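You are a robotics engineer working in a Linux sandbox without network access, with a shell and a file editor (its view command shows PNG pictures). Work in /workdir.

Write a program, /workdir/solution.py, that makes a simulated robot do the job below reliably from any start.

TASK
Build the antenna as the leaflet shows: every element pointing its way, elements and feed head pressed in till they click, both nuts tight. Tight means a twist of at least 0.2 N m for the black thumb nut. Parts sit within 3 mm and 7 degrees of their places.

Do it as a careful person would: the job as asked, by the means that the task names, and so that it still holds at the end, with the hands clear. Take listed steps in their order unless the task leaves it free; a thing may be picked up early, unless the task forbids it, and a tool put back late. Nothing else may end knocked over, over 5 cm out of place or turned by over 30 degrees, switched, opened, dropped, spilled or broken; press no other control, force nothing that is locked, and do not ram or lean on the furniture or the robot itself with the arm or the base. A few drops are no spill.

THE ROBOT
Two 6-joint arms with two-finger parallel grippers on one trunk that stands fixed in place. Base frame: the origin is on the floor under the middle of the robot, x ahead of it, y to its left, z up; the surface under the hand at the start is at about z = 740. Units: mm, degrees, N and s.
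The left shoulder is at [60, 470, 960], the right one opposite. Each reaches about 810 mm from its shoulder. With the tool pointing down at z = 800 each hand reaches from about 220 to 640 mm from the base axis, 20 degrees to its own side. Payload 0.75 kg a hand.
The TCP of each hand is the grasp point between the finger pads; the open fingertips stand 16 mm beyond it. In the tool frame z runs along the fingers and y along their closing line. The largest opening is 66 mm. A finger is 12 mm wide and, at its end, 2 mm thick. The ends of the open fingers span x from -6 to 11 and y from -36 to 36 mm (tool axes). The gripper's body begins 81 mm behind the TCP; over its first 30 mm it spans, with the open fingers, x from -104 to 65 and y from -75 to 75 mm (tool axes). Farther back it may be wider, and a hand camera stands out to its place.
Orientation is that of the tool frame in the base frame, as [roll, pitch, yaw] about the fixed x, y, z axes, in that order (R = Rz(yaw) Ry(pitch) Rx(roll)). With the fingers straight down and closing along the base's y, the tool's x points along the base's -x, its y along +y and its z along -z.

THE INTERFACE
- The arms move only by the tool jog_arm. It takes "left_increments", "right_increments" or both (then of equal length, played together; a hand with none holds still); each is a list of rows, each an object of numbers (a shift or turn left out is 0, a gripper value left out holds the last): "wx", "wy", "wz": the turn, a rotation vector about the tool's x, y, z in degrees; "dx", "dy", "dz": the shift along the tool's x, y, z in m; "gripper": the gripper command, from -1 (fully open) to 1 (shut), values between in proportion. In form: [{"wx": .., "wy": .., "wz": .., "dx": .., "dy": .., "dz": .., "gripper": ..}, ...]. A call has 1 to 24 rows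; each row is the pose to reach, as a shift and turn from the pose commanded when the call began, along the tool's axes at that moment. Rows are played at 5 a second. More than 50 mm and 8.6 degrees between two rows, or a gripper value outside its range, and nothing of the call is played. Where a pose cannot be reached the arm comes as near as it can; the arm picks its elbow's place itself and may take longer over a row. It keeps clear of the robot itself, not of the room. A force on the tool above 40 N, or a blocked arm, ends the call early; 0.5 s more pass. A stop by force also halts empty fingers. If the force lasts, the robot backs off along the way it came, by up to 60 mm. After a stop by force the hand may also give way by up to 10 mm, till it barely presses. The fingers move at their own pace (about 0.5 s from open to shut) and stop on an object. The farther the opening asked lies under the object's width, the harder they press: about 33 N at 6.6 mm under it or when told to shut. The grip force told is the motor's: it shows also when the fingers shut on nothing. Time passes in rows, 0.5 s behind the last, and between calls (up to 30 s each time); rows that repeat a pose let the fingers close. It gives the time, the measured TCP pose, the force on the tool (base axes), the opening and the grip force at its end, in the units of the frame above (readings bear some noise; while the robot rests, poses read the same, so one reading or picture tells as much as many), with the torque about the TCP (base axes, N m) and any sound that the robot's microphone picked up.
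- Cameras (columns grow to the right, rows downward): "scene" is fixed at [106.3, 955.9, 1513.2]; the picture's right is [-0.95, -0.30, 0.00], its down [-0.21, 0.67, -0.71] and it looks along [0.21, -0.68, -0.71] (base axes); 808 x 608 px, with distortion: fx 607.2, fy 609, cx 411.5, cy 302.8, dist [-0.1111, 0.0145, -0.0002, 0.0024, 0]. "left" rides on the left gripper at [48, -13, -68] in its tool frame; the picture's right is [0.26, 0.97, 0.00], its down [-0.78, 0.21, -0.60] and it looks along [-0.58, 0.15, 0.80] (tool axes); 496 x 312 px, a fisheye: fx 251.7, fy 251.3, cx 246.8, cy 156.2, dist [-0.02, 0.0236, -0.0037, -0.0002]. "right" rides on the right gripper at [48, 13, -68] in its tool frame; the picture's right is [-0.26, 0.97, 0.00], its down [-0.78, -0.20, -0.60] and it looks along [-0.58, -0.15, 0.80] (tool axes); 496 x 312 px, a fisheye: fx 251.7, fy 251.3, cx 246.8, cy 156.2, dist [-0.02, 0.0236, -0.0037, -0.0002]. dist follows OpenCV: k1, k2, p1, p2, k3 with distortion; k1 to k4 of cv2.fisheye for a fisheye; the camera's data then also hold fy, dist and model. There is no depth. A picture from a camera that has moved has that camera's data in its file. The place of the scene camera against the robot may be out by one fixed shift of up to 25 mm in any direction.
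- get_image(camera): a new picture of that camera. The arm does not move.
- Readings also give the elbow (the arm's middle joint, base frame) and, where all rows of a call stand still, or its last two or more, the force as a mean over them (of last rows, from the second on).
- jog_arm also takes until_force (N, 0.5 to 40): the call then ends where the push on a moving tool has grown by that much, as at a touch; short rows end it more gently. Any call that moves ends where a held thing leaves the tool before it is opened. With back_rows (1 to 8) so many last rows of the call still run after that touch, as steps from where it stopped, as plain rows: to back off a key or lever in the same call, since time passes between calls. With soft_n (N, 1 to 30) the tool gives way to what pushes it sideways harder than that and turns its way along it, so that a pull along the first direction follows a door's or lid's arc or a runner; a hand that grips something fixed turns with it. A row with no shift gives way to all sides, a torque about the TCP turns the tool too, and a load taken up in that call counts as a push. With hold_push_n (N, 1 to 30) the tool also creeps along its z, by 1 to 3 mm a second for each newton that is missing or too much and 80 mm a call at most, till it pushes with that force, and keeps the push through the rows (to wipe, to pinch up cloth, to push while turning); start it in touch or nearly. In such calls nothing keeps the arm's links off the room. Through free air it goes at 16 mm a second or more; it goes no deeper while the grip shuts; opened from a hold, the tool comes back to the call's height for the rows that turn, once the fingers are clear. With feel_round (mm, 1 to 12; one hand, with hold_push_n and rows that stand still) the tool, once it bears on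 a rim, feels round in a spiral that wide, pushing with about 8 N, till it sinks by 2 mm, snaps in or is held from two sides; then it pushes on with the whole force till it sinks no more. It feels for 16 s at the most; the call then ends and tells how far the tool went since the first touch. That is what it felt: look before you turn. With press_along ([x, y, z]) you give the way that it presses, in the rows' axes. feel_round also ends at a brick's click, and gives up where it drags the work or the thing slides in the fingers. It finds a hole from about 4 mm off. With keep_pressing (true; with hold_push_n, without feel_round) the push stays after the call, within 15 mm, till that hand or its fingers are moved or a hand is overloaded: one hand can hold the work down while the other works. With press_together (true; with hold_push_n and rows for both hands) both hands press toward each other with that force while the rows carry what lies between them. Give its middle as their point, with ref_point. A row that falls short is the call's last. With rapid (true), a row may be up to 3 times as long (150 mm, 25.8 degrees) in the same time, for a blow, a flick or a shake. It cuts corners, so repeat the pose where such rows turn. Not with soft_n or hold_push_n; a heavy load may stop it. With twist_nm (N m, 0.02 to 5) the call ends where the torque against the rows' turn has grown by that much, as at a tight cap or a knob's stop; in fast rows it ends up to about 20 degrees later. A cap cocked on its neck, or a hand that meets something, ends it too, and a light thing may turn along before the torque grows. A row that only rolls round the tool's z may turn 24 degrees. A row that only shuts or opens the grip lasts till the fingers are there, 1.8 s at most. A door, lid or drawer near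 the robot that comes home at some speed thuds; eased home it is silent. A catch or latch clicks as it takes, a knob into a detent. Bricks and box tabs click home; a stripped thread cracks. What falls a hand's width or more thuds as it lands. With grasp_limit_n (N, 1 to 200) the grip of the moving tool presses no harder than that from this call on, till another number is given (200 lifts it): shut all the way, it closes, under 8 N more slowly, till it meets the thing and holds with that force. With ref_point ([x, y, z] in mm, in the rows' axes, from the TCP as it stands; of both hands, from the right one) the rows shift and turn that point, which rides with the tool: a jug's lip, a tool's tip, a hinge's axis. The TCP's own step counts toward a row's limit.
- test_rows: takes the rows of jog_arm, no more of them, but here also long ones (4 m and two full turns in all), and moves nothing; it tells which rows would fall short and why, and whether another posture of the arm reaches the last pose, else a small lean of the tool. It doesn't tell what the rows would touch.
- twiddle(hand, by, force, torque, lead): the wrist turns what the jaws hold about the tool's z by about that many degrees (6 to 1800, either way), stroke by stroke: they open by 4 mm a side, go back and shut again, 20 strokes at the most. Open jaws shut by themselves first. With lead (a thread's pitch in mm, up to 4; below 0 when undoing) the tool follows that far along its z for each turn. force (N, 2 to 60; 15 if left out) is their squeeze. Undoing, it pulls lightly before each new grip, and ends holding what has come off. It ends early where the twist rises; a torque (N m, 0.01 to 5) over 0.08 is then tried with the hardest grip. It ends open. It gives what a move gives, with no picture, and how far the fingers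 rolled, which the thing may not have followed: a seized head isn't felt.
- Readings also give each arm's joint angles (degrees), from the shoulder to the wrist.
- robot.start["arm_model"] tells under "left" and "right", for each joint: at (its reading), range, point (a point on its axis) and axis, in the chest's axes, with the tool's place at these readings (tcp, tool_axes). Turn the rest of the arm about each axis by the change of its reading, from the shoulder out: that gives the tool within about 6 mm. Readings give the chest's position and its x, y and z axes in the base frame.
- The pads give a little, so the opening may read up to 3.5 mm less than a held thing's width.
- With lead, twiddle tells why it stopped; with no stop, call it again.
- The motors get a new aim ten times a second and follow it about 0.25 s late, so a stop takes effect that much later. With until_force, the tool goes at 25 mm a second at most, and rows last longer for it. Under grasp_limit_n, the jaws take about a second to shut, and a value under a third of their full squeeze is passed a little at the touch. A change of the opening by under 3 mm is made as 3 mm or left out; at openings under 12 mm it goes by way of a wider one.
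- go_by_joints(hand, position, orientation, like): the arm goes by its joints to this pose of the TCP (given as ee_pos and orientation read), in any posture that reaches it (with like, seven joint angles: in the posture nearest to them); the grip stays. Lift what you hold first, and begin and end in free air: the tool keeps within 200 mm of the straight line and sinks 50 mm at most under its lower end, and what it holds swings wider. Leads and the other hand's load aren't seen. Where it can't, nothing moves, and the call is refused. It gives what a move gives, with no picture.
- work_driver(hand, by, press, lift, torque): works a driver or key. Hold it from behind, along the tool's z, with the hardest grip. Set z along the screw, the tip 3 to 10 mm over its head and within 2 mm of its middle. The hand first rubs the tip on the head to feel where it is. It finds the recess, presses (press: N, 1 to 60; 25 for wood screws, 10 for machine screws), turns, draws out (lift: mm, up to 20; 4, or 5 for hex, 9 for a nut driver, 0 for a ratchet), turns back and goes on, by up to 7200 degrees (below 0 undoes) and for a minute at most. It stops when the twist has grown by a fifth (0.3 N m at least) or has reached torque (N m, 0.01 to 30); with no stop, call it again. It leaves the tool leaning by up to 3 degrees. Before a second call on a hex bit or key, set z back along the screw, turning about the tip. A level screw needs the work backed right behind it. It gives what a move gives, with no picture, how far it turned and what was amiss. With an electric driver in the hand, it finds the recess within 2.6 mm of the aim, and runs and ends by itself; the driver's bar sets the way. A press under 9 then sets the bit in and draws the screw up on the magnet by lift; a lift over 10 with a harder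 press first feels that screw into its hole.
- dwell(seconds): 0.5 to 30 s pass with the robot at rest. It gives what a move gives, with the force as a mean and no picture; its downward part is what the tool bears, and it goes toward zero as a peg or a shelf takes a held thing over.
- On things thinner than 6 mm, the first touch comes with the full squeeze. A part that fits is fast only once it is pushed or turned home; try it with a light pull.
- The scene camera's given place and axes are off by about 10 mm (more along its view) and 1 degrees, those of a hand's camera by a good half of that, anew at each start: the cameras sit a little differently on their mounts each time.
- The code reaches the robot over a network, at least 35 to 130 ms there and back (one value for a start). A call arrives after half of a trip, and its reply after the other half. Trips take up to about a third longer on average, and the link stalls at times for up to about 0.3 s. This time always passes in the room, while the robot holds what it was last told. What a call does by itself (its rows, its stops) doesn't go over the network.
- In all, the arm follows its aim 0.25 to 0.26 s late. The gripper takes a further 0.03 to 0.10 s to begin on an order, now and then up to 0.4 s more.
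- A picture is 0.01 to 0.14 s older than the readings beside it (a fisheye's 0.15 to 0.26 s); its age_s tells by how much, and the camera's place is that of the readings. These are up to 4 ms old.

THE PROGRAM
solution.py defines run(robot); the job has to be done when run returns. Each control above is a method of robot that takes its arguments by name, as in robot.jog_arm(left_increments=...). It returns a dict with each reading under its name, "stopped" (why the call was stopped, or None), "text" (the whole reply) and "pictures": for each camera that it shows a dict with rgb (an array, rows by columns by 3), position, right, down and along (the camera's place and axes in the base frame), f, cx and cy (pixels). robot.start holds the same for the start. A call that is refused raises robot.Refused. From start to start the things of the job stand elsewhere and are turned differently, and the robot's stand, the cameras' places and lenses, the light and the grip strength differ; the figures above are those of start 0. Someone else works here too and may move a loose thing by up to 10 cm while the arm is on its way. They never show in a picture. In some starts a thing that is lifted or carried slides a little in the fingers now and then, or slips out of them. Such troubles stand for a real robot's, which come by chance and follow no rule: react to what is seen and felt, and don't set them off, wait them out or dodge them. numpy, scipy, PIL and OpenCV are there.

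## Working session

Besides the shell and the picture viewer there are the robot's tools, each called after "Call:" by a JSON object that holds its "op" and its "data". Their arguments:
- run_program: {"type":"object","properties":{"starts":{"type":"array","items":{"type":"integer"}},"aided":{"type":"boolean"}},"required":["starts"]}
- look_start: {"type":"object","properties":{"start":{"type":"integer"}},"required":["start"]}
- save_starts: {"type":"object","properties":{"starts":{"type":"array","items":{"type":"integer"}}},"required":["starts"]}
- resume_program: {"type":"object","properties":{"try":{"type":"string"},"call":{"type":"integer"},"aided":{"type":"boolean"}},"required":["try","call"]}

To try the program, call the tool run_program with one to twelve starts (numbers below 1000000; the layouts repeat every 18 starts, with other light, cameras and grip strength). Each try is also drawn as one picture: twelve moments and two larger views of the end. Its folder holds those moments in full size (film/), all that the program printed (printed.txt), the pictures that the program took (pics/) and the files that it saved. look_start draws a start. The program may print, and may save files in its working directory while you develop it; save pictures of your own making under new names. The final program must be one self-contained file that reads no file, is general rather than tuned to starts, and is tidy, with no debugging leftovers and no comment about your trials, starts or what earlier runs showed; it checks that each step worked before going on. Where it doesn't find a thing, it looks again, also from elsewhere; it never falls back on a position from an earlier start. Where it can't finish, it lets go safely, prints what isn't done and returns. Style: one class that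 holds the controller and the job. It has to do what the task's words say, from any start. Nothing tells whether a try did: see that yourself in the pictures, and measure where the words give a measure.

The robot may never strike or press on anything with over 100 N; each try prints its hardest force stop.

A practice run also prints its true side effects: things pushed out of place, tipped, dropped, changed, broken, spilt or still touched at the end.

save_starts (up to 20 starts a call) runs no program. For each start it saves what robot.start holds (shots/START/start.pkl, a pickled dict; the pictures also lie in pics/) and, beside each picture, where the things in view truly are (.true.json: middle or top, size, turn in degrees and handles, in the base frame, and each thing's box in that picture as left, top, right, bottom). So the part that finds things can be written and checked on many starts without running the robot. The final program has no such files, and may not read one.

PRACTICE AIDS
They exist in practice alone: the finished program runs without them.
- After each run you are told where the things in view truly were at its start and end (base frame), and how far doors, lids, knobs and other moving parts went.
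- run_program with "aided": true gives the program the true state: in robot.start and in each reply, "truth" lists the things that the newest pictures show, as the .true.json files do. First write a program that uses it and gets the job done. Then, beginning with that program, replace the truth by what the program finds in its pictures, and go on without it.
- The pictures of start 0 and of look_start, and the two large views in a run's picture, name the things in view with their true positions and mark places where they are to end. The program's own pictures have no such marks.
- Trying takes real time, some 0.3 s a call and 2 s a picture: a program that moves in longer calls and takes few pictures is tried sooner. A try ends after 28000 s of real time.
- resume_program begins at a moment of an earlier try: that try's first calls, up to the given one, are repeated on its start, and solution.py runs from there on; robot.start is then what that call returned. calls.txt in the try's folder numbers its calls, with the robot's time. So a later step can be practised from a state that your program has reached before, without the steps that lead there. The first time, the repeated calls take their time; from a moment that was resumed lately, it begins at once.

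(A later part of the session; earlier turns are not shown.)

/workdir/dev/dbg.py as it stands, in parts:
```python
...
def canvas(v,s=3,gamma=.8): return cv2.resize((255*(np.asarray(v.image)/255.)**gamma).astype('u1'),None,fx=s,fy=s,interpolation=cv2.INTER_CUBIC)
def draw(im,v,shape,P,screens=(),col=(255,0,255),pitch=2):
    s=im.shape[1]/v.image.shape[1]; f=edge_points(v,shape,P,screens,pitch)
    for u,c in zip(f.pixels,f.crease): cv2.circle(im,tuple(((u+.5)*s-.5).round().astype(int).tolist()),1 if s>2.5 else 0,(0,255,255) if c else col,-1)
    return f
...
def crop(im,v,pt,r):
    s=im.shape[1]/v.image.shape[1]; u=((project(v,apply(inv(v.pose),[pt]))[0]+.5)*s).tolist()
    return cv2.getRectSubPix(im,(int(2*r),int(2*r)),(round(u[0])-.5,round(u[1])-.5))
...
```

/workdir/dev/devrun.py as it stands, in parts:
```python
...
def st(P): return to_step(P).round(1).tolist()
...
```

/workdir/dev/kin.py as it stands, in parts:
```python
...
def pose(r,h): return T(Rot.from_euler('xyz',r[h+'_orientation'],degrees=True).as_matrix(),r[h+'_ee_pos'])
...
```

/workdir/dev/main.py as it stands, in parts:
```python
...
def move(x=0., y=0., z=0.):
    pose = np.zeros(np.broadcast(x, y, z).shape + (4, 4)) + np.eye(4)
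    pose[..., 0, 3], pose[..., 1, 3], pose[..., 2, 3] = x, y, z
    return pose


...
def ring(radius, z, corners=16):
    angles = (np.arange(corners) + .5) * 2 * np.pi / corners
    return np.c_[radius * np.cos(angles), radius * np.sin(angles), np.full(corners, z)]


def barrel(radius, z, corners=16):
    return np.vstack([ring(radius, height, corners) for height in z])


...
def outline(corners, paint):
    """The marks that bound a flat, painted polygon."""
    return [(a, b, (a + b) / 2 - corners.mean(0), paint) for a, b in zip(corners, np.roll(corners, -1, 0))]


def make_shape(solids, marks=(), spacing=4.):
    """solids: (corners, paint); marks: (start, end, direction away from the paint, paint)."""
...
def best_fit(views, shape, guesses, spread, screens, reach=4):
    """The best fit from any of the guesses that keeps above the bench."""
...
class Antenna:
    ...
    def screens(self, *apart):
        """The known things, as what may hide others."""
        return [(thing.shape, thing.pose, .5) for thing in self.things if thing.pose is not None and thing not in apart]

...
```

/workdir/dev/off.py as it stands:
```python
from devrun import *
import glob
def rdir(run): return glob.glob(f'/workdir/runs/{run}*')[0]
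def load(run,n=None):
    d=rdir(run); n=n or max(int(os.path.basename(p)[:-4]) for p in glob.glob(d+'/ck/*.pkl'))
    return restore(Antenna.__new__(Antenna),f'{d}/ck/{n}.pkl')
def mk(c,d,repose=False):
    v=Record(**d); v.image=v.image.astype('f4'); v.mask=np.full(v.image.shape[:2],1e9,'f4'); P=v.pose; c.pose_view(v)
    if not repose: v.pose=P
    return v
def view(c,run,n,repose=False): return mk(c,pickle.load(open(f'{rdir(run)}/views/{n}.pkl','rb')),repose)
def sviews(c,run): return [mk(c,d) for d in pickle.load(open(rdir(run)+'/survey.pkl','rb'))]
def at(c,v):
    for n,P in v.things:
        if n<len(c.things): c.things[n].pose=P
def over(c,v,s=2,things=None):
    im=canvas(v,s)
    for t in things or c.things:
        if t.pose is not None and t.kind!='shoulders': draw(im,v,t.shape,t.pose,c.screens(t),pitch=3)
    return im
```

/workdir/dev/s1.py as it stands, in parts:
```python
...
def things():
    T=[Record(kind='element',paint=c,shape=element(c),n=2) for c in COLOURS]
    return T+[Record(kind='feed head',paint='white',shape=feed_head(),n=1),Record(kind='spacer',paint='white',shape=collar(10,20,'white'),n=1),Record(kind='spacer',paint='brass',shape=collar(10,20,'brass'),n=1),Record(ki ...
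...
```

View /workdir/v/a.png

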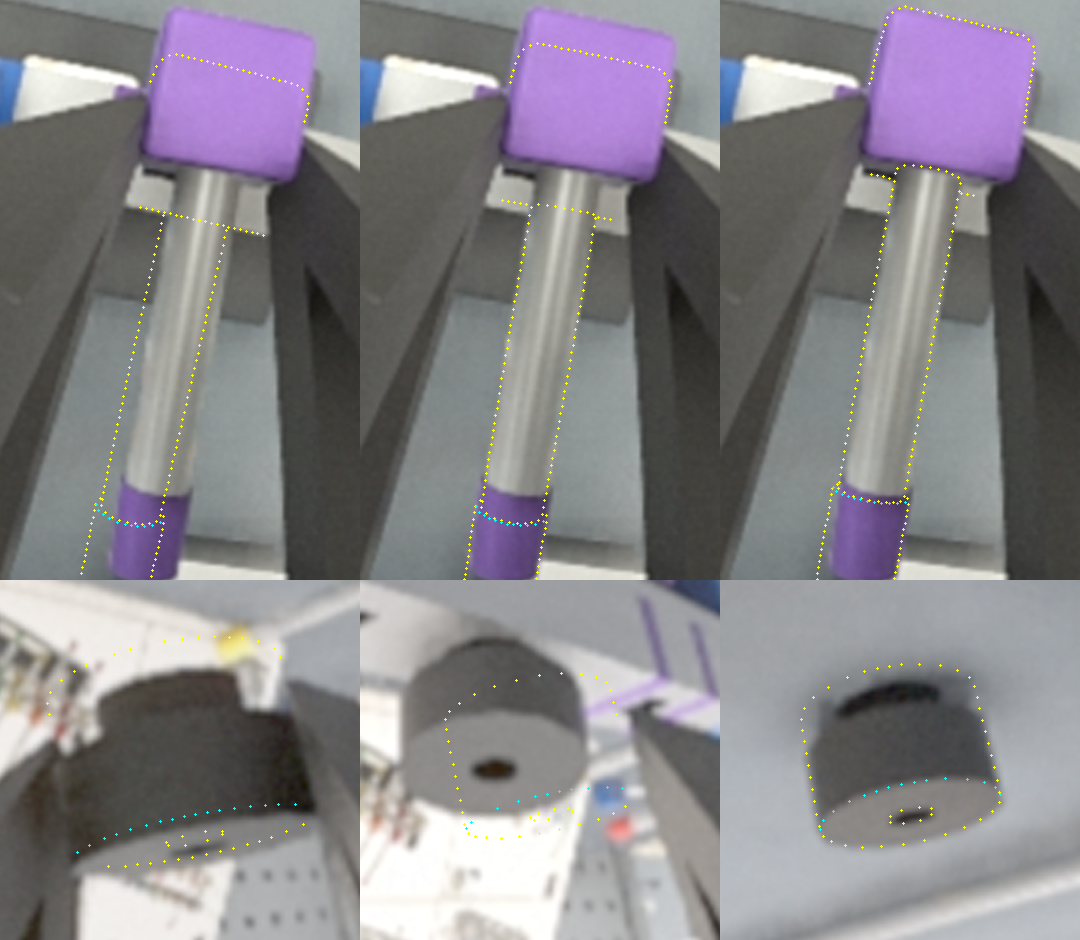

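```bash
cd /workdir/dev; cat > x.py <<'EOF'
from off import *
c=load('030_start1'); V={n:view(c,'030_start1',n) for n in (116,117,118,119,122,123,124,125,127,128,129,130)}
def nut(R,h,r):
    return make_shape([(barrel(R,(8.5-h,8.5),24),'black'),(barrel(r,(-8.5,8.5-h),16),'black')],outline(ring(3.4,8.55,8),'black'))
for R,h,r in [(12.8,10,7),(12.8,11,7),(12.8,12,7),(12.8,11,7.5),(12.8,11,8),(12.8,10,8),(12.8,11,6.5),(13,11,7),(12.5,11,7)]:
    s=nut(R,h,r); o=[]
    for ns in ((122,123),(124,)):
        at(c,V[ns[-1]]); t=c.things[18]; f=fit([V[n] for n in ns],s,t.pose,[2,2,2,3,3,.1],c.screens(t),(6,4,2,1.5)); o.append('%.2f/%d %s'%(f.score,f.count,st(inv(t.pose)@f.pose)[:5]))
    print(R,h,r,*o)
s=nut(12.8,11,7.2); at(c,V[128]); G=c.things[16].pose@move(0,-312,14.5); W=[V[n] for n in (127,128,129,130)]
f=best_fit(W,s,move(*np.array([(x,y,0) for x in(-8,0,8) for y in (-8,0,8)]).T)@G,[5,5,5,10,10,1],c.screens(),6); print(f.score,f.count,st(inv(G)@f.pose))
ims=[]
for v in W:
    im=canvas(v,5,.6); draw(im,v,s,f.pose,col=(255,255,0),pitch=3); draw(im,v,c.things[1].shape,c.things[1].pose,pitch=3); ims.append(crop(im,v,G[:3,3],180))
cv2.imwrite('/workdir/v/a.png',np.hstack(ims)[...,::-1])
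EOF
python3 x.py
```

```text
12.8 10 7 0.72/103 [-0.3, -0.9, 0.3, -0.1, -0.0] 0.57/56 [-0.9, -0.6, 1.3, 0.1, 0.5]
12.8 11 7 0.76/105 [-0.3, -0.8, 0.4, 0.0, 0.0] 0.61/54 [-0.9, -0.5, 1.3, 0.1, 0.6]
12.8 12 7 0.72/102 [-0.3, -0.6, 0.3, 0.1, -0.0] 0.57/52 [-0.8, -0.6, 1.3, 0.1, 0.3]
12.8 11 7.5 0.82/105 [-0.3, -0.9, 0.4, 0.0, -0.0] 0.66/52 [-0.3, -0.2, 1.2, 0.1, 0.3]
12.8 11 8 0.83/105 [-0.3, -0.7, 0.4, 0.3, -0.0] 0.71/51 [0.1, 0.3, 1.2, 0.2, 0.1]
12.8 10 8 0.77/103 [-0.3, -0.6, 0.4, 0.2, -0.0] 0.61/54 [0.1, 0.3, 1.2, 0.2, -0.0]
12.8 11 6.5 0.71/105 [-0.3, -0.8, 0.4, 0.1, -0.0] 0.49/49 [0.1, 0.2, 1.2, 0.2, 0.1]
13 11 7 0.74/105 [-0.1, -0.2, 0.2, 0.0, 0.1] 0.59/55 [-0.9, -0.4, 1.3, -0.1, 0.5]
12.5 11 7 0.76/104 [-0.6, -1.3, 0.5, 0.2, -0.0] 0.58/54 [-0.3, -0.7, 1.3, 0.2, 0.1]
0.2490147867183801 175 [-4.1, -6.4, -1.5, 2.1, 4.3, 0.0]
```

View /workdir/v/a.png

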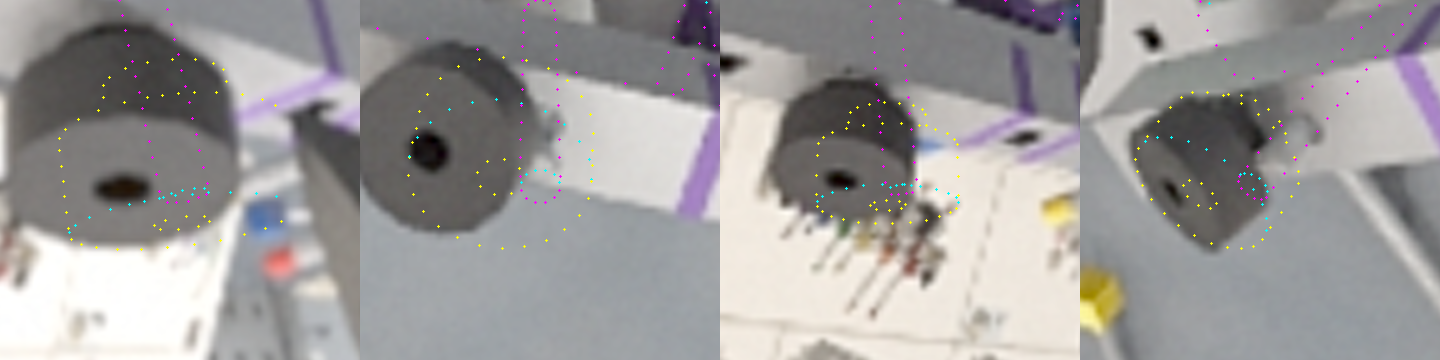

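```bash
cd /workdir; ls; wc -l src/*.py; cat src/a_*.py src/b_*.py src/c_*.py
```

```text
cache
dev
pics
runs
shots
solution.py
src
start0
v
    86 src/a_geo.py
    90 src/b_shape.py
   116 src/c_models.py
   145 src/d_see.py
    88 src/e_kin.py
   226 src/f_find.py
   179 src/g_plan.py
   191 src/h_ctl.py
   312 src/i_look.py
   113 src/j_route.py
   287 src/k_skill.py
   138 src/l_job.py
  1971 total
"""Builds the two-boom antenna with two arms, guided by the hand cameras."""
import functools
import itertools
from types import SimpleNamespace as Record

import cv2
import numpy as np
from numpy.linalg import inv, norm
from scipy.optimize import least_squares
from scipy.spatial import ConvexHull
from scipy.spatial.transform import Rotation

cv2.setNumThreads(1)


# ---------------------------------------------------------------- poses (4 x 4 or stacks of them, mm and degrees)

def move(x=0., y=0., z=0.):
    pose = np.zeros(np.broadcast(x, y, z).shape + (4, 4)) + np.eye(4)
    pose[..., 0, 3], pose[..., 1, 3], pose[..., 2, 3] = x, y, z
    return pose


def turn(axis, angle):
    i, j = {'x': (1, 2), 'y': (2, 0), 'z': (0, 1)}[axis]
    pose = np.zeros(np.shape(angle) + (4, 4)) + np.eye(4)
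    pose[..., i, i] = pose[..., j, j] = np.cos(np.radians(angle))
    pose[..., j, i] = np.sin(np.radians(angle))
    pose[..., i, j] = -pose[..., j, i]
    return pose


def to_pose(step):
    step = np.array(step, float)
    pose = move(*step.T[:3])
    pose[..., :3, :3] = Rotation.from_rotvec(step[..., 3:], degrees=True).as_matrix()
    return pose


def to_step(pose):
    return np.concatenate([pose[..., :3, 3], Rotation.from_matrix(pose[..., :3, :3]).as_rotvec(degrees=True)], -1)


def apply(pose, points):
    points = np.asarray(points, float)
    shift = pose[..., :3, 3] if points.ndim == 1 else pose[..., None, :3, 3]
    return points @ np.swapaxes(pose[..., :3, :3], -1, -2) + shift


def placed(pose, point):
    """The orientation of pose at another point."""
    pose = pose.copy()
    pose[..., :3, 3] = point
    return pose


def frame(point, z, toward_x):
    """The pose at point with the given z axis, and with x as near to toward_x as may be."""
    z = unit(np.asarray(z, float))
    y = unit(np.cross(z, toward_x))
    pose = move(*point)
    pose[:3, :3] = np.c_[np.cross(y, z), y, z]
    return pose


def between(a, b, shares):
    return a @ to_pose(np.multiply.outer(shares, to_step(inv(a) @ b)))


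def gap(a, b):
    """How far two poses lie apart: distance and angle."""
    step = to_step(inv(a) @ b)
    return norm(step[..., :3], axis=-1), norm(step[..., 3:], axis=-1)


def unit(vectors):
    return vectors / (norm(vectors, axis=-1, keepdims=True) + 1e-12)


def angle_between(a, b):
    return np.degrees(np.arccos(np.clip((unit(np.asarray(a, float)) * unit(np.asarray(b, float))).sum(-1), -1, 1)))


def wrap(angle):
    return (angle + 180) % 360 - 180


# ---------------------------------------------------------------- shapes: convex solids and marks painted on them

COLOURS = ('red', 'orange', 'yellow', 'green', 'blue', 'purple')
HUES = dict(red=0, orange=27, brass=42, wood=38, yellow=53, green=135, blue=217, purple=268)


def contrast(paint):
    """The direction in RGB in which a paint stands out from its surroundings; zero for plain metal."""
    if paint in HUES:
        rgb = np.clip(abs((HUES[paint] / 60 + np.array([0, 4, 2])) % 6 - 3) - 1, 0, 1)
        return unit(rgb - rgb.mean())
    return np.full(3, {'white': 1, 'black': -1, 'metal': 0}[paint] / 3 ** .5)


def box(x, y, z):
    return np.array(list(itertools.product(x, y, z)), float)


def bevelled(halves, bevel):
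    return np.vstack([box(*np.outer(halves - bevel * (1 - axis), (-1, 1))) for axis in np.eye(3)])


def ring(radius, z, corners=16):
    angles = (np.arange(corners) + .5) * 2 * np.pi / corners
    return np.c_[radius * np.cos(angles), radius * np.sin(angles), np.full(corners, z)]


def barrel(radius, z, corners=16):
    return np.vstack([ring(radius, height, corners) for height in z])


def square(half, z):
    return ring(half * 2 ** .5, z, 4)


def outline(corners, paint):
    """The marks that bound a flat, painted polygon."""
    return [(a, b, (a + b) / 2 - corners.mean(0), paint) for a, b in zip(corners, np.roll(corners, -1, 0))]


def make_shape(solids, marks=(), spacing=4.):
    """solids: (corners, paint); marks: (start, end, direction away from the paint, paint)."""
    planes, edges, cloud, corners = [], [], [], []
    for index, (points, paint) in enumerate(solids):
        hull = ConvexHull(points)
        faces, face_of = np.unique(hull.equations.round(4) + 0., axis=0, return_inverse=True)
        face_of = face_of.ravel()
        planes.append(faces)
        corners.append(points[hull.vertices])
        for i, triangle in enumerate(hull.simplices):
            for k, j in enumerate(hull.neighbors[i]):
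                if face_of[i] < face_of[j]:
                    a, b = points[np.delete(triangle, k)]
                    first, second = faces[face_of[i], :3], faces[face_of[j], :3]
                    edges.append(np.r_[a, b, first, second, first + second, contrast(paint), first @ second < .7, index])
            a, b, c = min((np.roll(points[triangle], k, 0) for k in range(3)), key=lambda t: norm(t[1] - t[2]))
            for share in np.linspace(0, 1, 2 + int(max(norm(b - a), norm(c - a)) / spacing)):
                cloud.append(a + share * np.linspace(b - a, c - a, 2 + int(share * norm(b - c) / spacing)))
    for a, b, away, paint in marks:
        edges.append(np.r_[a, b, np.zeros(6), away, contrast(paint), 0, -1])
    padded = np.tile([0, 0, 0, -1e3], (len(planes), max(map(len, planes), default=1), 1))
    for slot, faces in zip(padded, planes):
        slot[:len(faces)] = faces
    edges = np.array(edges)
    cloud = np.vstack(cloud or [edges[:, :3]])
    cloud = cloud[np.unique((cloud / (.8 * spacing)).round(), axis=0, return_index=True)[1]]
    bounds = np.array([(points.min(0), points.max(0)) for points in corners])
    corners = np.vstack(corners or [cloud])
    middle = (corners.min(0) + corners.max(0)) / 2
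    patches = [(points.mean(0) + .7 * (points[::len(points) // 12 * 2 + 1] - points.mean(0)), paint) for points, paint in solids]
    return Record(patches=patches, planes=padded, edges=edges, cloud=cloud, corners=corners, bounds=bounds, middle=middle,
                  radius=norm(corners - middle, axis=1).max())


def distance(shape, points):
    """A lower bound of the distance of points (in the shape's frame) from the shape."""
    return (shape.planes[..., :3] @ points.T + shape.planes[..., 3:]).max(1).min(0)


def entry(shape, eye, points, margin=0.):
    """After what share of their way the lines from eye to points (in the shape's frame) enter the shape; inf if never."""
    height = shape.planes[..., :3] @ eye[:, None] + shape.planes[..., 3:] - margin
    rate = shape.planes[..., :3] @ (points - eye).T
    rate[abs(rate) < 1e-9] = 1e-9
    crossing = -height / rate
    enter = np.maximum(np.where(rate < 0, crossing, 0).max(1), 0)
    leave = np.minimum(np.where(rate > 0, crossing, 1).min(1), 1)
    return np.where(enter < leave, enter, np.inf).min(0, initial=np.inf)


# ---------------------------------------------------------------- the kit
# A boom's frame lies on its top face at the red end's stud, with y toward the red end.
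# The frame of any other part lies in the middle of its body, with a peg pointing down and a rod along x.

TABLE, BOOM_TOP = 740., 810.
FLOOR = TABLE - BOOM_TOP
BENCH = ((-275, 260), (-730, 400))           # where things may lie, from the red end's stud
SOCKETS = (39., 96., 147., 193., 235., 275.)     # from the red end's stud
FAR_STUD, FEED_SOCKET, STUD_TOP = 312., 349., 57.
NUT_WIDTH, NUT_HEIGHT, TIGHT = 25.6, 17., .2
THREAD = 6.                                  # how high a nut stands before it is screwed down
LENGTHS = (159, 134, 113, 96, 81, 69)
BOOM = box((-10, 10), (-364, 16), (-20, 0))
BANDS = np.array([(0, side * 9.5 - place, 0) for place in SOCKETS for side in (1, -1)])


def boom_marks(sockets):
    marks = []
    for place in sockets:
        marks += outline(square(4, .05) - [0, place, 0], 'black')
    for place, colour in zip(SOCKETS, COLOURS):
        for side, (offset, away) in itertools.product((1, -1), ((7, -1), (12, 1))):
            corners = np.array([(-10.05, 0, -18), (-10.05, 0, .05), (10.05, 0, .05), (10.05, 0, -18)])
            corners[:, 1] = side * offset - place
            marks += [(a, b, (0, side * away, 0), colour) for a, b in zip(corners, corners[1:])]
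    return marks


def lower_boom():
    studs = [(barrel(2.9, (0, STUD_TOP), 12) - [0, place, 0], 'metal') for place in (0, FAR_STUD)]
    return make_shape([(BOOM, 'metal')] + studs, boom_marks(SOCKETS))


def upper_boom():
    marks = boom_marks(SOCKETS + (FEED_SOCKET,))
    for place, height in itertools.product((0, FAR_STUD), (.05, -20.05)):
        marks += outline(ring(3.4, height, 8) - [0, place, 0], 'black')
    return make_shape([(BOOM, 'metal')], marks)


def base_plate():
    return make_shape([(box((-35, 35), (-312, -12), (FLOOR, FLOOR + 8)), 'black')], spacing=6)


def stand():
    solids = [(barrel(8, (16, 36), 12)[:, [0, 2, 1]] - [0, 0, 10], 'metal')]
    solids += [(box((-12, 12), (-12 - place, 12 - place), (FLOOR + 8, -20)), 'metal') for place in (68, 252)]
    solids += [(box((-10, 10), (-10 - place, 10 - place), (FLOOR, FLOOR + 5)), 'metal') for place in (2, 322)]
    return make_shape(solids)


def shoulders():
    return make_shape([(barrel(radius, heights) + [60, 470 * side, 0], 'black') for side in (1, -1)
                       for radius, heights in ((115, (TABLE, TABLE + 25)), (80, (TABLE + 25, 1030)))], spacing=12)


def element(colour):
    end = LENGTHS[COLOURS.index(colour)] - 9
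    return make_shape([(bevelled((9, 9, 8), 1.4), colour), (box((-3.9, 3.9), (-3.9, 3.9), (-20, -8)), 'metal'),
                       (barrel(4, (9, end - 12), 12)[:, ::-1], 'metal'), (barrel(4.7, (end - 12, end), 12)[:, ::-1], colour)])


def feed_head():
    return make_shape([(bevelled((11, 11, 11), 1.7), 'white'), (box((-3.9, 3.9), (-3.9, 3.9), (-25, -11)), 'metal')],
                      outline(ring(3.5, 11.05, 6), 'brass'))


def collar(radius, height, paint):
    holes = [outline(ring(3.4, end * (height / 2 + .05), 8), 'black') for end in (1, -1)]
    return make_shape([(barrel(radius, (-height / 2, height / 2), 24), paint)], holes[0] + holes[1])


def slab(width, length, height, along=0.):
    return box((-width / 2, width / 2), (along - length / 2, along + length / 2), (-height, 0))


def fixtures():
    """The other things on the bench: shape (with its frame on its top face), paint, height and number."""
    def holes(places):
        return [mark for x, y in places for mark in outline(square(4, .05) + [x, y, 0], 'black')]
    rack = make_shape([(slab(80, 150, 22), 'white')], holes(itertools.product((-20, 20), (-50, 0, 50))))
    holder = make_shape([(slab(40, 40, 18), 'white')], holes([(0, 0)]))
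    tray = make_shape([(slab(48, 120, 8), 'wood')])
    rest = make_shape([(slab(12, 188, 8), 'wood'), (slab(48, 12, 8, 100), 'wood'), (slab(48, 12, 8, -100), 'wood')])
    return dict(rack=(rack, 'white', 22, 2), holder=(holder, 'white', 18, 1), tray=(tray, 'wood', 8, 2),
                rest=(rest, 'wood', 8, 1))


def leaflet():
    """The leaning board, with its frame in the middle of its lower edge."""
    return make_shape([(apply(turn('y', 30), box((0, 3), (-210, 210), (0, 300))), 'white')], spacing=8)


# ---------------------------------------------------------------- the gripper, in the frame midway between its fingertips

FINGER = {0: ((-4.9, 0), (4.9, 0), (4.9, 1.9), (-4.9, 1.9)), 53: ((-24.2, 5.3), (19, 3), (15.5, 25), (-15.5, 25)),
          63: ((-30, 6.4), (23, 3), (23.5, 22), (20, 29), (-30, 24)), 80: ((-28, 8), (23, 5), (23, 29), (-28, 24))}


def finger_solid(side, width, depths):
    """A finger between some of its cross sections."""
    return np.array([(x, side * (width / 2 + y), -depth) for depth in depths for x, y in FINGER[depth]])


def finger_outline(width):
    """The edges of the open fingers that the hand's own camera sees against the bench."""
    marks = []
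    for side in (-1, 1):
        def corner(x, y, depth):
            return np.array([x, side * (width / 2 - .18 + y), -depth])
        marks += [(corner(-4.2, 0, 0), corner(4.2, 0, 0), (0, -side, .3), 'black'),
                  (corner(-5.26, .1, 1), corner(-19.42, 4.04, 40), (0, -side, 0), 'black'),
                  (corner(5.19, 2.53, 1.5), corner(9.65, 12.46, 24), (1, 0, .5), 'black')]
    return make_shape([], marks)
```

```bash
cd /workdir; cat src/d_*.py src/e_*.py
```

```text
# ---------------------------------------------------------------- pictures: fitting shapes to their edges

def project(view, points):
    """Pixels of points given in the frame of a fisheye camera."""
    radius = np.hypot(points[..., 0], points[..., 1]) + 1e-9
    angle = np.minimum(np.arctan2(radius, points[..., 2]), 1.5)
    scale = angle * np.polyval([*view.dist[::-1], 1], angle ** 2) / radius
    return points[..., :2] * scale[..., None] * view.focal + view.centre


def rays(view, pixels):
    flat = (np.asarray(pixels, float) - view.centre) / view.focal
    radius = norm(flat, axis=-1, keepdims=True) + 1e-9
    angle = radius
    for _ in range(5):
        angle = radius / np.polyval([*view.dist[::-1], 1], angle ** 2)
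    return np.concatenate([flat / radius * np.sin(angle), np.cos(angle)], -1)


def sample(image, pixels):
    grid = pixels.reshape(len(pixels), -1, 2).astype(np.float32)
    values = cv2.remap(image, grid, None, cv2.INTER_LINEAR, borderMode=cv2.BORDER_REPLICATE)
    return values.reshape(pixels.shape[:-1] + image.shape[2:])


def in_sight(view, points, screens=()):
    """Which points (camera frame) lie in the picture, clear of the fingers and of screens: (shape, pose, margin)."""
    pixels = project(view, points)
    size = np.array(view.mask.shape[::-1])
    seen = ((pixels > 3) & (pixels < size - 4)).all(1)
    column, row = np.clip(pixels.round().astype(int), 0, size - 1).T
    seen &= view.mask[row, column] > norm(points, axis=1)
    for shape, pose, margin in screens:
        local = inv(pose) @ view.pose
        ends, eye = apply(local, points), local[:3, 3]
        course = unit(ends - eye)
        near = seen & (norm(np.cross(course, shape.middle - eye), axis=1) < shape.radius + margin)
        if near.any():
            seen[near] = entry(shape, eye, (ends - .4 * course)[near], margin) > 1
    return seen


def edge_points(view, shape, pose, screens=(), pitch=3.):
    """Points on the visible edges of a shape, with their pixels and the edges' normals in the picture."""
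    local = inv(view.pose) @ pose
    eye, edges = inv(local)[:3, 3], shape.edges
    front = [np.einsum('ij,ij->i', edges[:, k:k + 3], eye - edges[:, :3]) > 0 for k in (6, 9)]
    crease = front[0] & front[1] & (edges[:, 18] > 0)
    shown = (front[0] != front[1]) | crease | (edges[:, 19] < 0)
    edges, crease = edges[shown], crease[shown]
    length = norm(project(view, apply(local, edges[:, :3])) - project(view, apply(local, edges[:, 3:6])), axis=1)
    counts = np.where(length > .8, np.clip(length / pitch, 1, 40), 0).astype(int)
    index = np.repeat(np.arange(len(edges)), counts)
    share = (np.arange(len(index)) - np.repeat(np.cumsum(counts) - counts, counts) + .5) / counts[index]
    points = edges[index, :3] + share[:, None] * (edges[index, 3:6] - edges[index, :3])
    seen = in_sight(view, apply(local, points), [(shape, pose, 0.), *screens])
    points, edges, crease = points[seen], edges[index[seen]], crease[index[seen]]
    ahead = apply(local, points)
    pixels = project(view, ahead)
    slopes = np.stack([project(view, ahead + .01 * axis) - pixels for axis in np.eye(3)], -1) / .01
    along, away = (np.einsum('nij,nj->ni', slopes, way @ local[:3, :3].T)
                   for way in (edges[:, 3:6] - edges[:, :3], edges[:, 12:15]))
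    normals = unit(along[:, ::-1] * [1, -1])
    normals *= np.where((normals * away).sum(1, keepdims=True) < 0, -1, 1)
    return Record(points=points, ahead=ahead, pixels=pixels, normals=normals, crease=crease,
                  paint=edges[:, 15:18] * ~crease[:, None], slope=np.einsum('ni,nij->nj', normals, slopes))


def response(paint, change):
    """How well a change of colour per pixel, going outward across an edge, suits the edge's paint."""
    return np.where(paint.any(-1), -(paint * change).sum(-1), .8 * norm(change, axis=-1))


def match_edges(view, found, reach):
    """Adds to edge points the offset (pixels) and the strength of the best edge within reach."""
    steps = np.arange(-reach - 1.5, reach + 1.6, .5)
    line = found.pixels[:, None] + steps[:, None] * found.normals[:, None]
    side = found.normals[:, None, ::-1] * [1, -1]
    profile = sum(sample(view.image, line + k * side) for k in (-1, 0, 1)) / 3 * view.gain
    answer = response(found.paint[:, None], (profile[:, 4:] - profile[:, :-4]) / 2)
    steps, inner = steps[3:-3], answer[:, 1:-1]
    peaks = (inner >= answer[:, :-2]) & (inner > answer[:, 2:])
    best = (peaks * np.sqrt(np.maximum(inner, 0)) * np.exp(-(steps / (reach + .5)) ** 2)).argmax(1)
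    rows = np.arange(len(best))
    before, peak, after = (answer[rows, best + k] for k in range(3))
    found.offset = steps[best] + np.clip(.25 * (after - before) / (2 * peak - before - after + 1e-9), -.25, .25)
    found.strength = np.clip(peak / .04 - .4, 0, 1) * peaks[rows, best]
    return found


def screens_before(views, points, screens):
    """Those screens that come near the lines of sight to the points."""
    points = points[::len(points) // 40 + 1]
    return [(shape, pose, margin) for shape, pose, margin in screens if any(
        entry(shape, apply(inv(pose), view.pose[:3, 3]), apply(inv(pose), points), 12.).min() < 1 for view in views)]


def fit(views, shape, guess, spread, screens=(), reaches=(5, 3, 2, 1.5), start=None, about=None):
    """The pose of a shape that suits the pictures best. spread: how far it may lie from guess along and about the axes
    of a frame (its own unless told). Gives the pose, what the pictures tell of it and the share of edge points that agree.
    Blur makes painted and bare things look fatter or thinner than they are; that is fitted along with the pose."""
    pose, local = guess if start is None else start, np.eye(4) if about is None else inv(about) @ guess
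    measure = np.eye(8)
    measure[:6, :6] = np.kron(np.eye(2), local[:3, :3])
    measure[:3, 3:6] = np.radians(np.cross(local[:3, 3], local[:3, :3].T).T)
    stiffness = measure.T / np.square([*spread, .4, .4]) @ measure
    for reach in reaches:
        matches = [(view, edge_points(view, shape, pose, screens)) for view in views]
        matches = [(view, match_edges(view, found, reach)) for view, found in matches if len(found.points)]
        if not matches:
            return Record(pose=pose, score=0., count=0, good=np.zeros(0), knowledge=np.zeros((6, 6)))
        slope = np.vstack([found.slope @ view.pose[:3, :3].T @ pose[:3, :3] for view, found in matches])
        points, offset, strength, crease, paint = (np.concatenate([getattr(found, name) for _, found in matches])
                                                   for name in ('points', 'offset', 'strength', 'crease', 'paint'))
        jacobian = np.c_[slope, np.radians(np.cross(points, slope)), paint.any(1), ~paint.any(1) & ~crease]
        astray, step = np.r_[to_step(inv(guess) @ pose), 0, 0], np.zeros(8)
        for width in reach * np.array([1, .6, .4, .3, .3]):
            weight = strength * np.where(crease, .5, 1) / (1 + ((offset - jacobian @ step) / width) ** 2) ** 2 / reach
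            step = np.linalg.solve(jacobian.T * weight @ jacobian + stiffness, jacobian.T @ (weight * offset) - stiffness @ astray)
        pose = pose @ to_pose(step[:6])
        good = strength * np.exp(-(offset - jacobian @ step) ** 2)
    return Record(pose=pose, good=good[~crease], count=(~crease).sum(), score=good[~crease].sum() / max((~crease).sum(), 1),
                  knowledge=(jacobian.T * good ** 2 @ jacobian)[:6, :6] / 4)


def slide(view, shape, pose, reach, screens=(), step=2):
    """Shifts the drawing of a shape over the picture. Gives the best score and the turn of the camera that it means."""
    found = edge_points(view, shape, pose, screens, 5.)
    if len(found.points) < 8:
        return 0., np.eye(4)
    keep = np.linspace(0, len(found.points) - 1, min(len(found.points), 160)).astype(int)
    ahead, normals, paint = found.ahead[keep], found.normals[keep], found.paint[keep]
    middle = unit(unit(ahead).mean(0))
    across = unit(np.cross(middle, [0, 1, .01]))
    grid = np.arange(-reach, reach + .1, step) / view.focal[0]
    turns = Rotation.from_rotvec([a * across + b * np.cross(middle, across) for a in grid for b in grid]).as_matrix()
    pixels = project(view, ahead @ turns.transpose(0, 2, 1))
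    soft = cv2.GaussianBlur(view.image, (0, 0), step / 2)
    change = (sample(soft, pixels + normals) - sample(soft, pixels - normals)) * view.gain / 2
    scores = (np.tanh(response(paint, change) / .06) * np.where(paint.any(1), 1, .5)).mean(1)
    best = np.eye(4)
    best[:3, :3] = turns[scores.argmax()]
    return scores.max(), best


# ---------------------------------------------------------------- the arms

DOWN = np.diag([-1., 1., -1., 1.])
TIP = move(3.8, 0, 15.6)                    # the grip frame, midway between the fingertips, in the tool frame
UPPER_ARM, FOREARM, HAND, BEND = 305.853, 300., 199.744, 11.227
LOWEST = np.array([-170, -95, 23, -165, 14, -170])
HIGHEST = np.array([170, 66, 170, 165, 121, 170])
SAG = np.array([0, .75, .3, 0, 0, 0])        # how far each joint rests from its aim, friction aside
FRICTION = np.array([.13, .9, .22, .08, .2, .12])   # how far each joint lags behind its aim
CAUTION = np.array([.8, .25, .8, .8, .8, .8])       # the share of that lag that is left out when a nudge turns back
OPEN = 66.
# An arm's errors: joint offsets, give of the wrist joints under the hand's weight, the camera's seat.
USUAL_ERRORS = np.r_[0, -.2, -.15, 0, 0, 0, 0, -.3, 1.2, np.zeros(6)]
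ERROR_SPREAD = np.r_[.9, .6, .6, 2, 1.6, 2.7, .3, .4, .3, [.3] * 3, [.2] * 3]


def links(side, joints):
    """The frames of the six joints (each turns about its own z or y) and of the tool."""
    joints = np.moveaxis(joints, -1, 0)
    frames = [move(60, 470 * side, 960) @ turn('z', joints[0])]
    frames.append(frames[-1] @ turn('y', joints[1] + BEND))
    frames.append(frames[-1] @ move(z=UPPER_ARM) @ turn('y', joints[2] - BEND))
    frames.append(frames[-1] @ move(z=FOREARM) @ turn('z', joints[3]))
    frames.append(frames[-1] @ turn('y', joints[4]))
    frames.append(frames[-1] @ turn('z', joints[5]))
    return frames + [frames[-1] @ move(z=HAND)]


def solve_joints(side, tool):
    """The joint angles for a pose of the tool, elbow up; out of reach, those of the stretched arm."""
    x, y, z = np.moveaxis(tool[..., :3, 3] - HAND * tool[..., :3, 2] - (60, 470 * side, 960), -1, 0)
    cosine = (x * x + y * y + z * z - UPPER_ARM ** 2 - FOREARM ** 2) / (2 * UPPER_ARM * FOREARM)
    elbow = np.arccos(np.clip(cosine, -1, 1))
    shoulder = np.arctan2(np.hypot(x, y), z) - np.arctan2(FOREARM * np.sin(elbow), UPPER_ARM + FOREARM * np.cos(elbow))
    waist, shoulder, elbow = np.degrees([np.arctan2(y, x), shoulder, elbow])
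    rest = np.moveaxis(turn('y', -shoulder - elbow) @ turn('z', -waist) @ tool, (-2, -1), (0, 1))
    wrist = np.arctan2([rest[1, 2], np.hypot(rest[0, 2], rest[1, 2]), rest[2, 1]], [rest[0, 2], rest[2, 2], -rest[2, 0]])
    return np.stack([waist, shoulder - BEND, elbow + BEND, *np.degrees(wrist)], -1)


def leeway(joints):
    """How far the joints are from the nearest of their limits."""
    return np.minimum(joints - LOWEST, HIGHEST - joints).min(-1)


def joint_path(side, stations, pace):
    """Joint angles that lead through the stations, in steps that move the fingertips by about pace."""
    path = [np.array(stations[:1])]
    for a, b in zip(stations, stations[1:]):
        poses = links(side, np.linspace(a, b, 9))[-1] @ TIP
        far, turned = gap(poses[:-1], poses[1:])
        path.append(np.linspace(a, b, int(8 * np.maximum(far, 5 * turned).max() / pace) + 2)[1:])
    return np.vstack(path)


def joint_errors(side, joints, errors):
    """What has to be added to the readings of the joints to get their true angles."""
    frames = links(side, joints)
    lever = apply(frames[5], [-44, -3, 100]) - frames[3][..., :3, 3]
    torques = [.0069 * (lever[..., 0] * link[..., 1, axis] - lever[..., 1] * link[..., 0, axis])
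               for link, axis in zip(frames[3:], (2, 1, 2))]
    return errors[:6] + np.stack([0 * torques[0]] * 3 + torques, -1) * np.r_[0, 0, 0, errors[6:9]]


def grip_pose(side, readings, errors):
    return links(side, readings + joint_errors(side, readings, errors))[-1] @ TIP


def calibrate(arms, boom):
    """Finds the arms' errors and the lower boom's place from all sightings of that boom."""
    def misfit(values):
        pose = move(*values[:2], BOOM_TOP) @ turn('z', values[2])
        rows = [values[2:3]]
        for arm, errors in zip(arms, values[3:].reshape(2, -1)):
            rows.append((errors - USUAL_ERRORS) / ERROR_SPREAD)
            if arm.sightings:
                readings, seen, root = map(np.array, zip(*arm.sightings))
                cameras = grip_pose(arm.side, readings, errors) @ to_pose(errors[9:]) @ arm.mount
                off = np.einsum('nij,nj->ni', root, to_step(inv(cameras @ seen) @ pose))
                size = (off ** 2).sum(1, keepdims=True) / 30 + 1e-9
                rows.append((off * np.sqrt(np.log1p(size) / size)).ravel())
        return np.concatenate(rows)
    values = np.r_[to_step(boom)[[0, 1, 5]], arms[0].errors, arms[1].errors]
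    values = least_squares(misfit, values, x_scale='jac', max_nfev=15).x
    arms[0].errors, arms[1].errors = values[3:].reshape(2, -1)
    return move(*values[:2], BOOM_TOP) @ turn('z', values[2])
```

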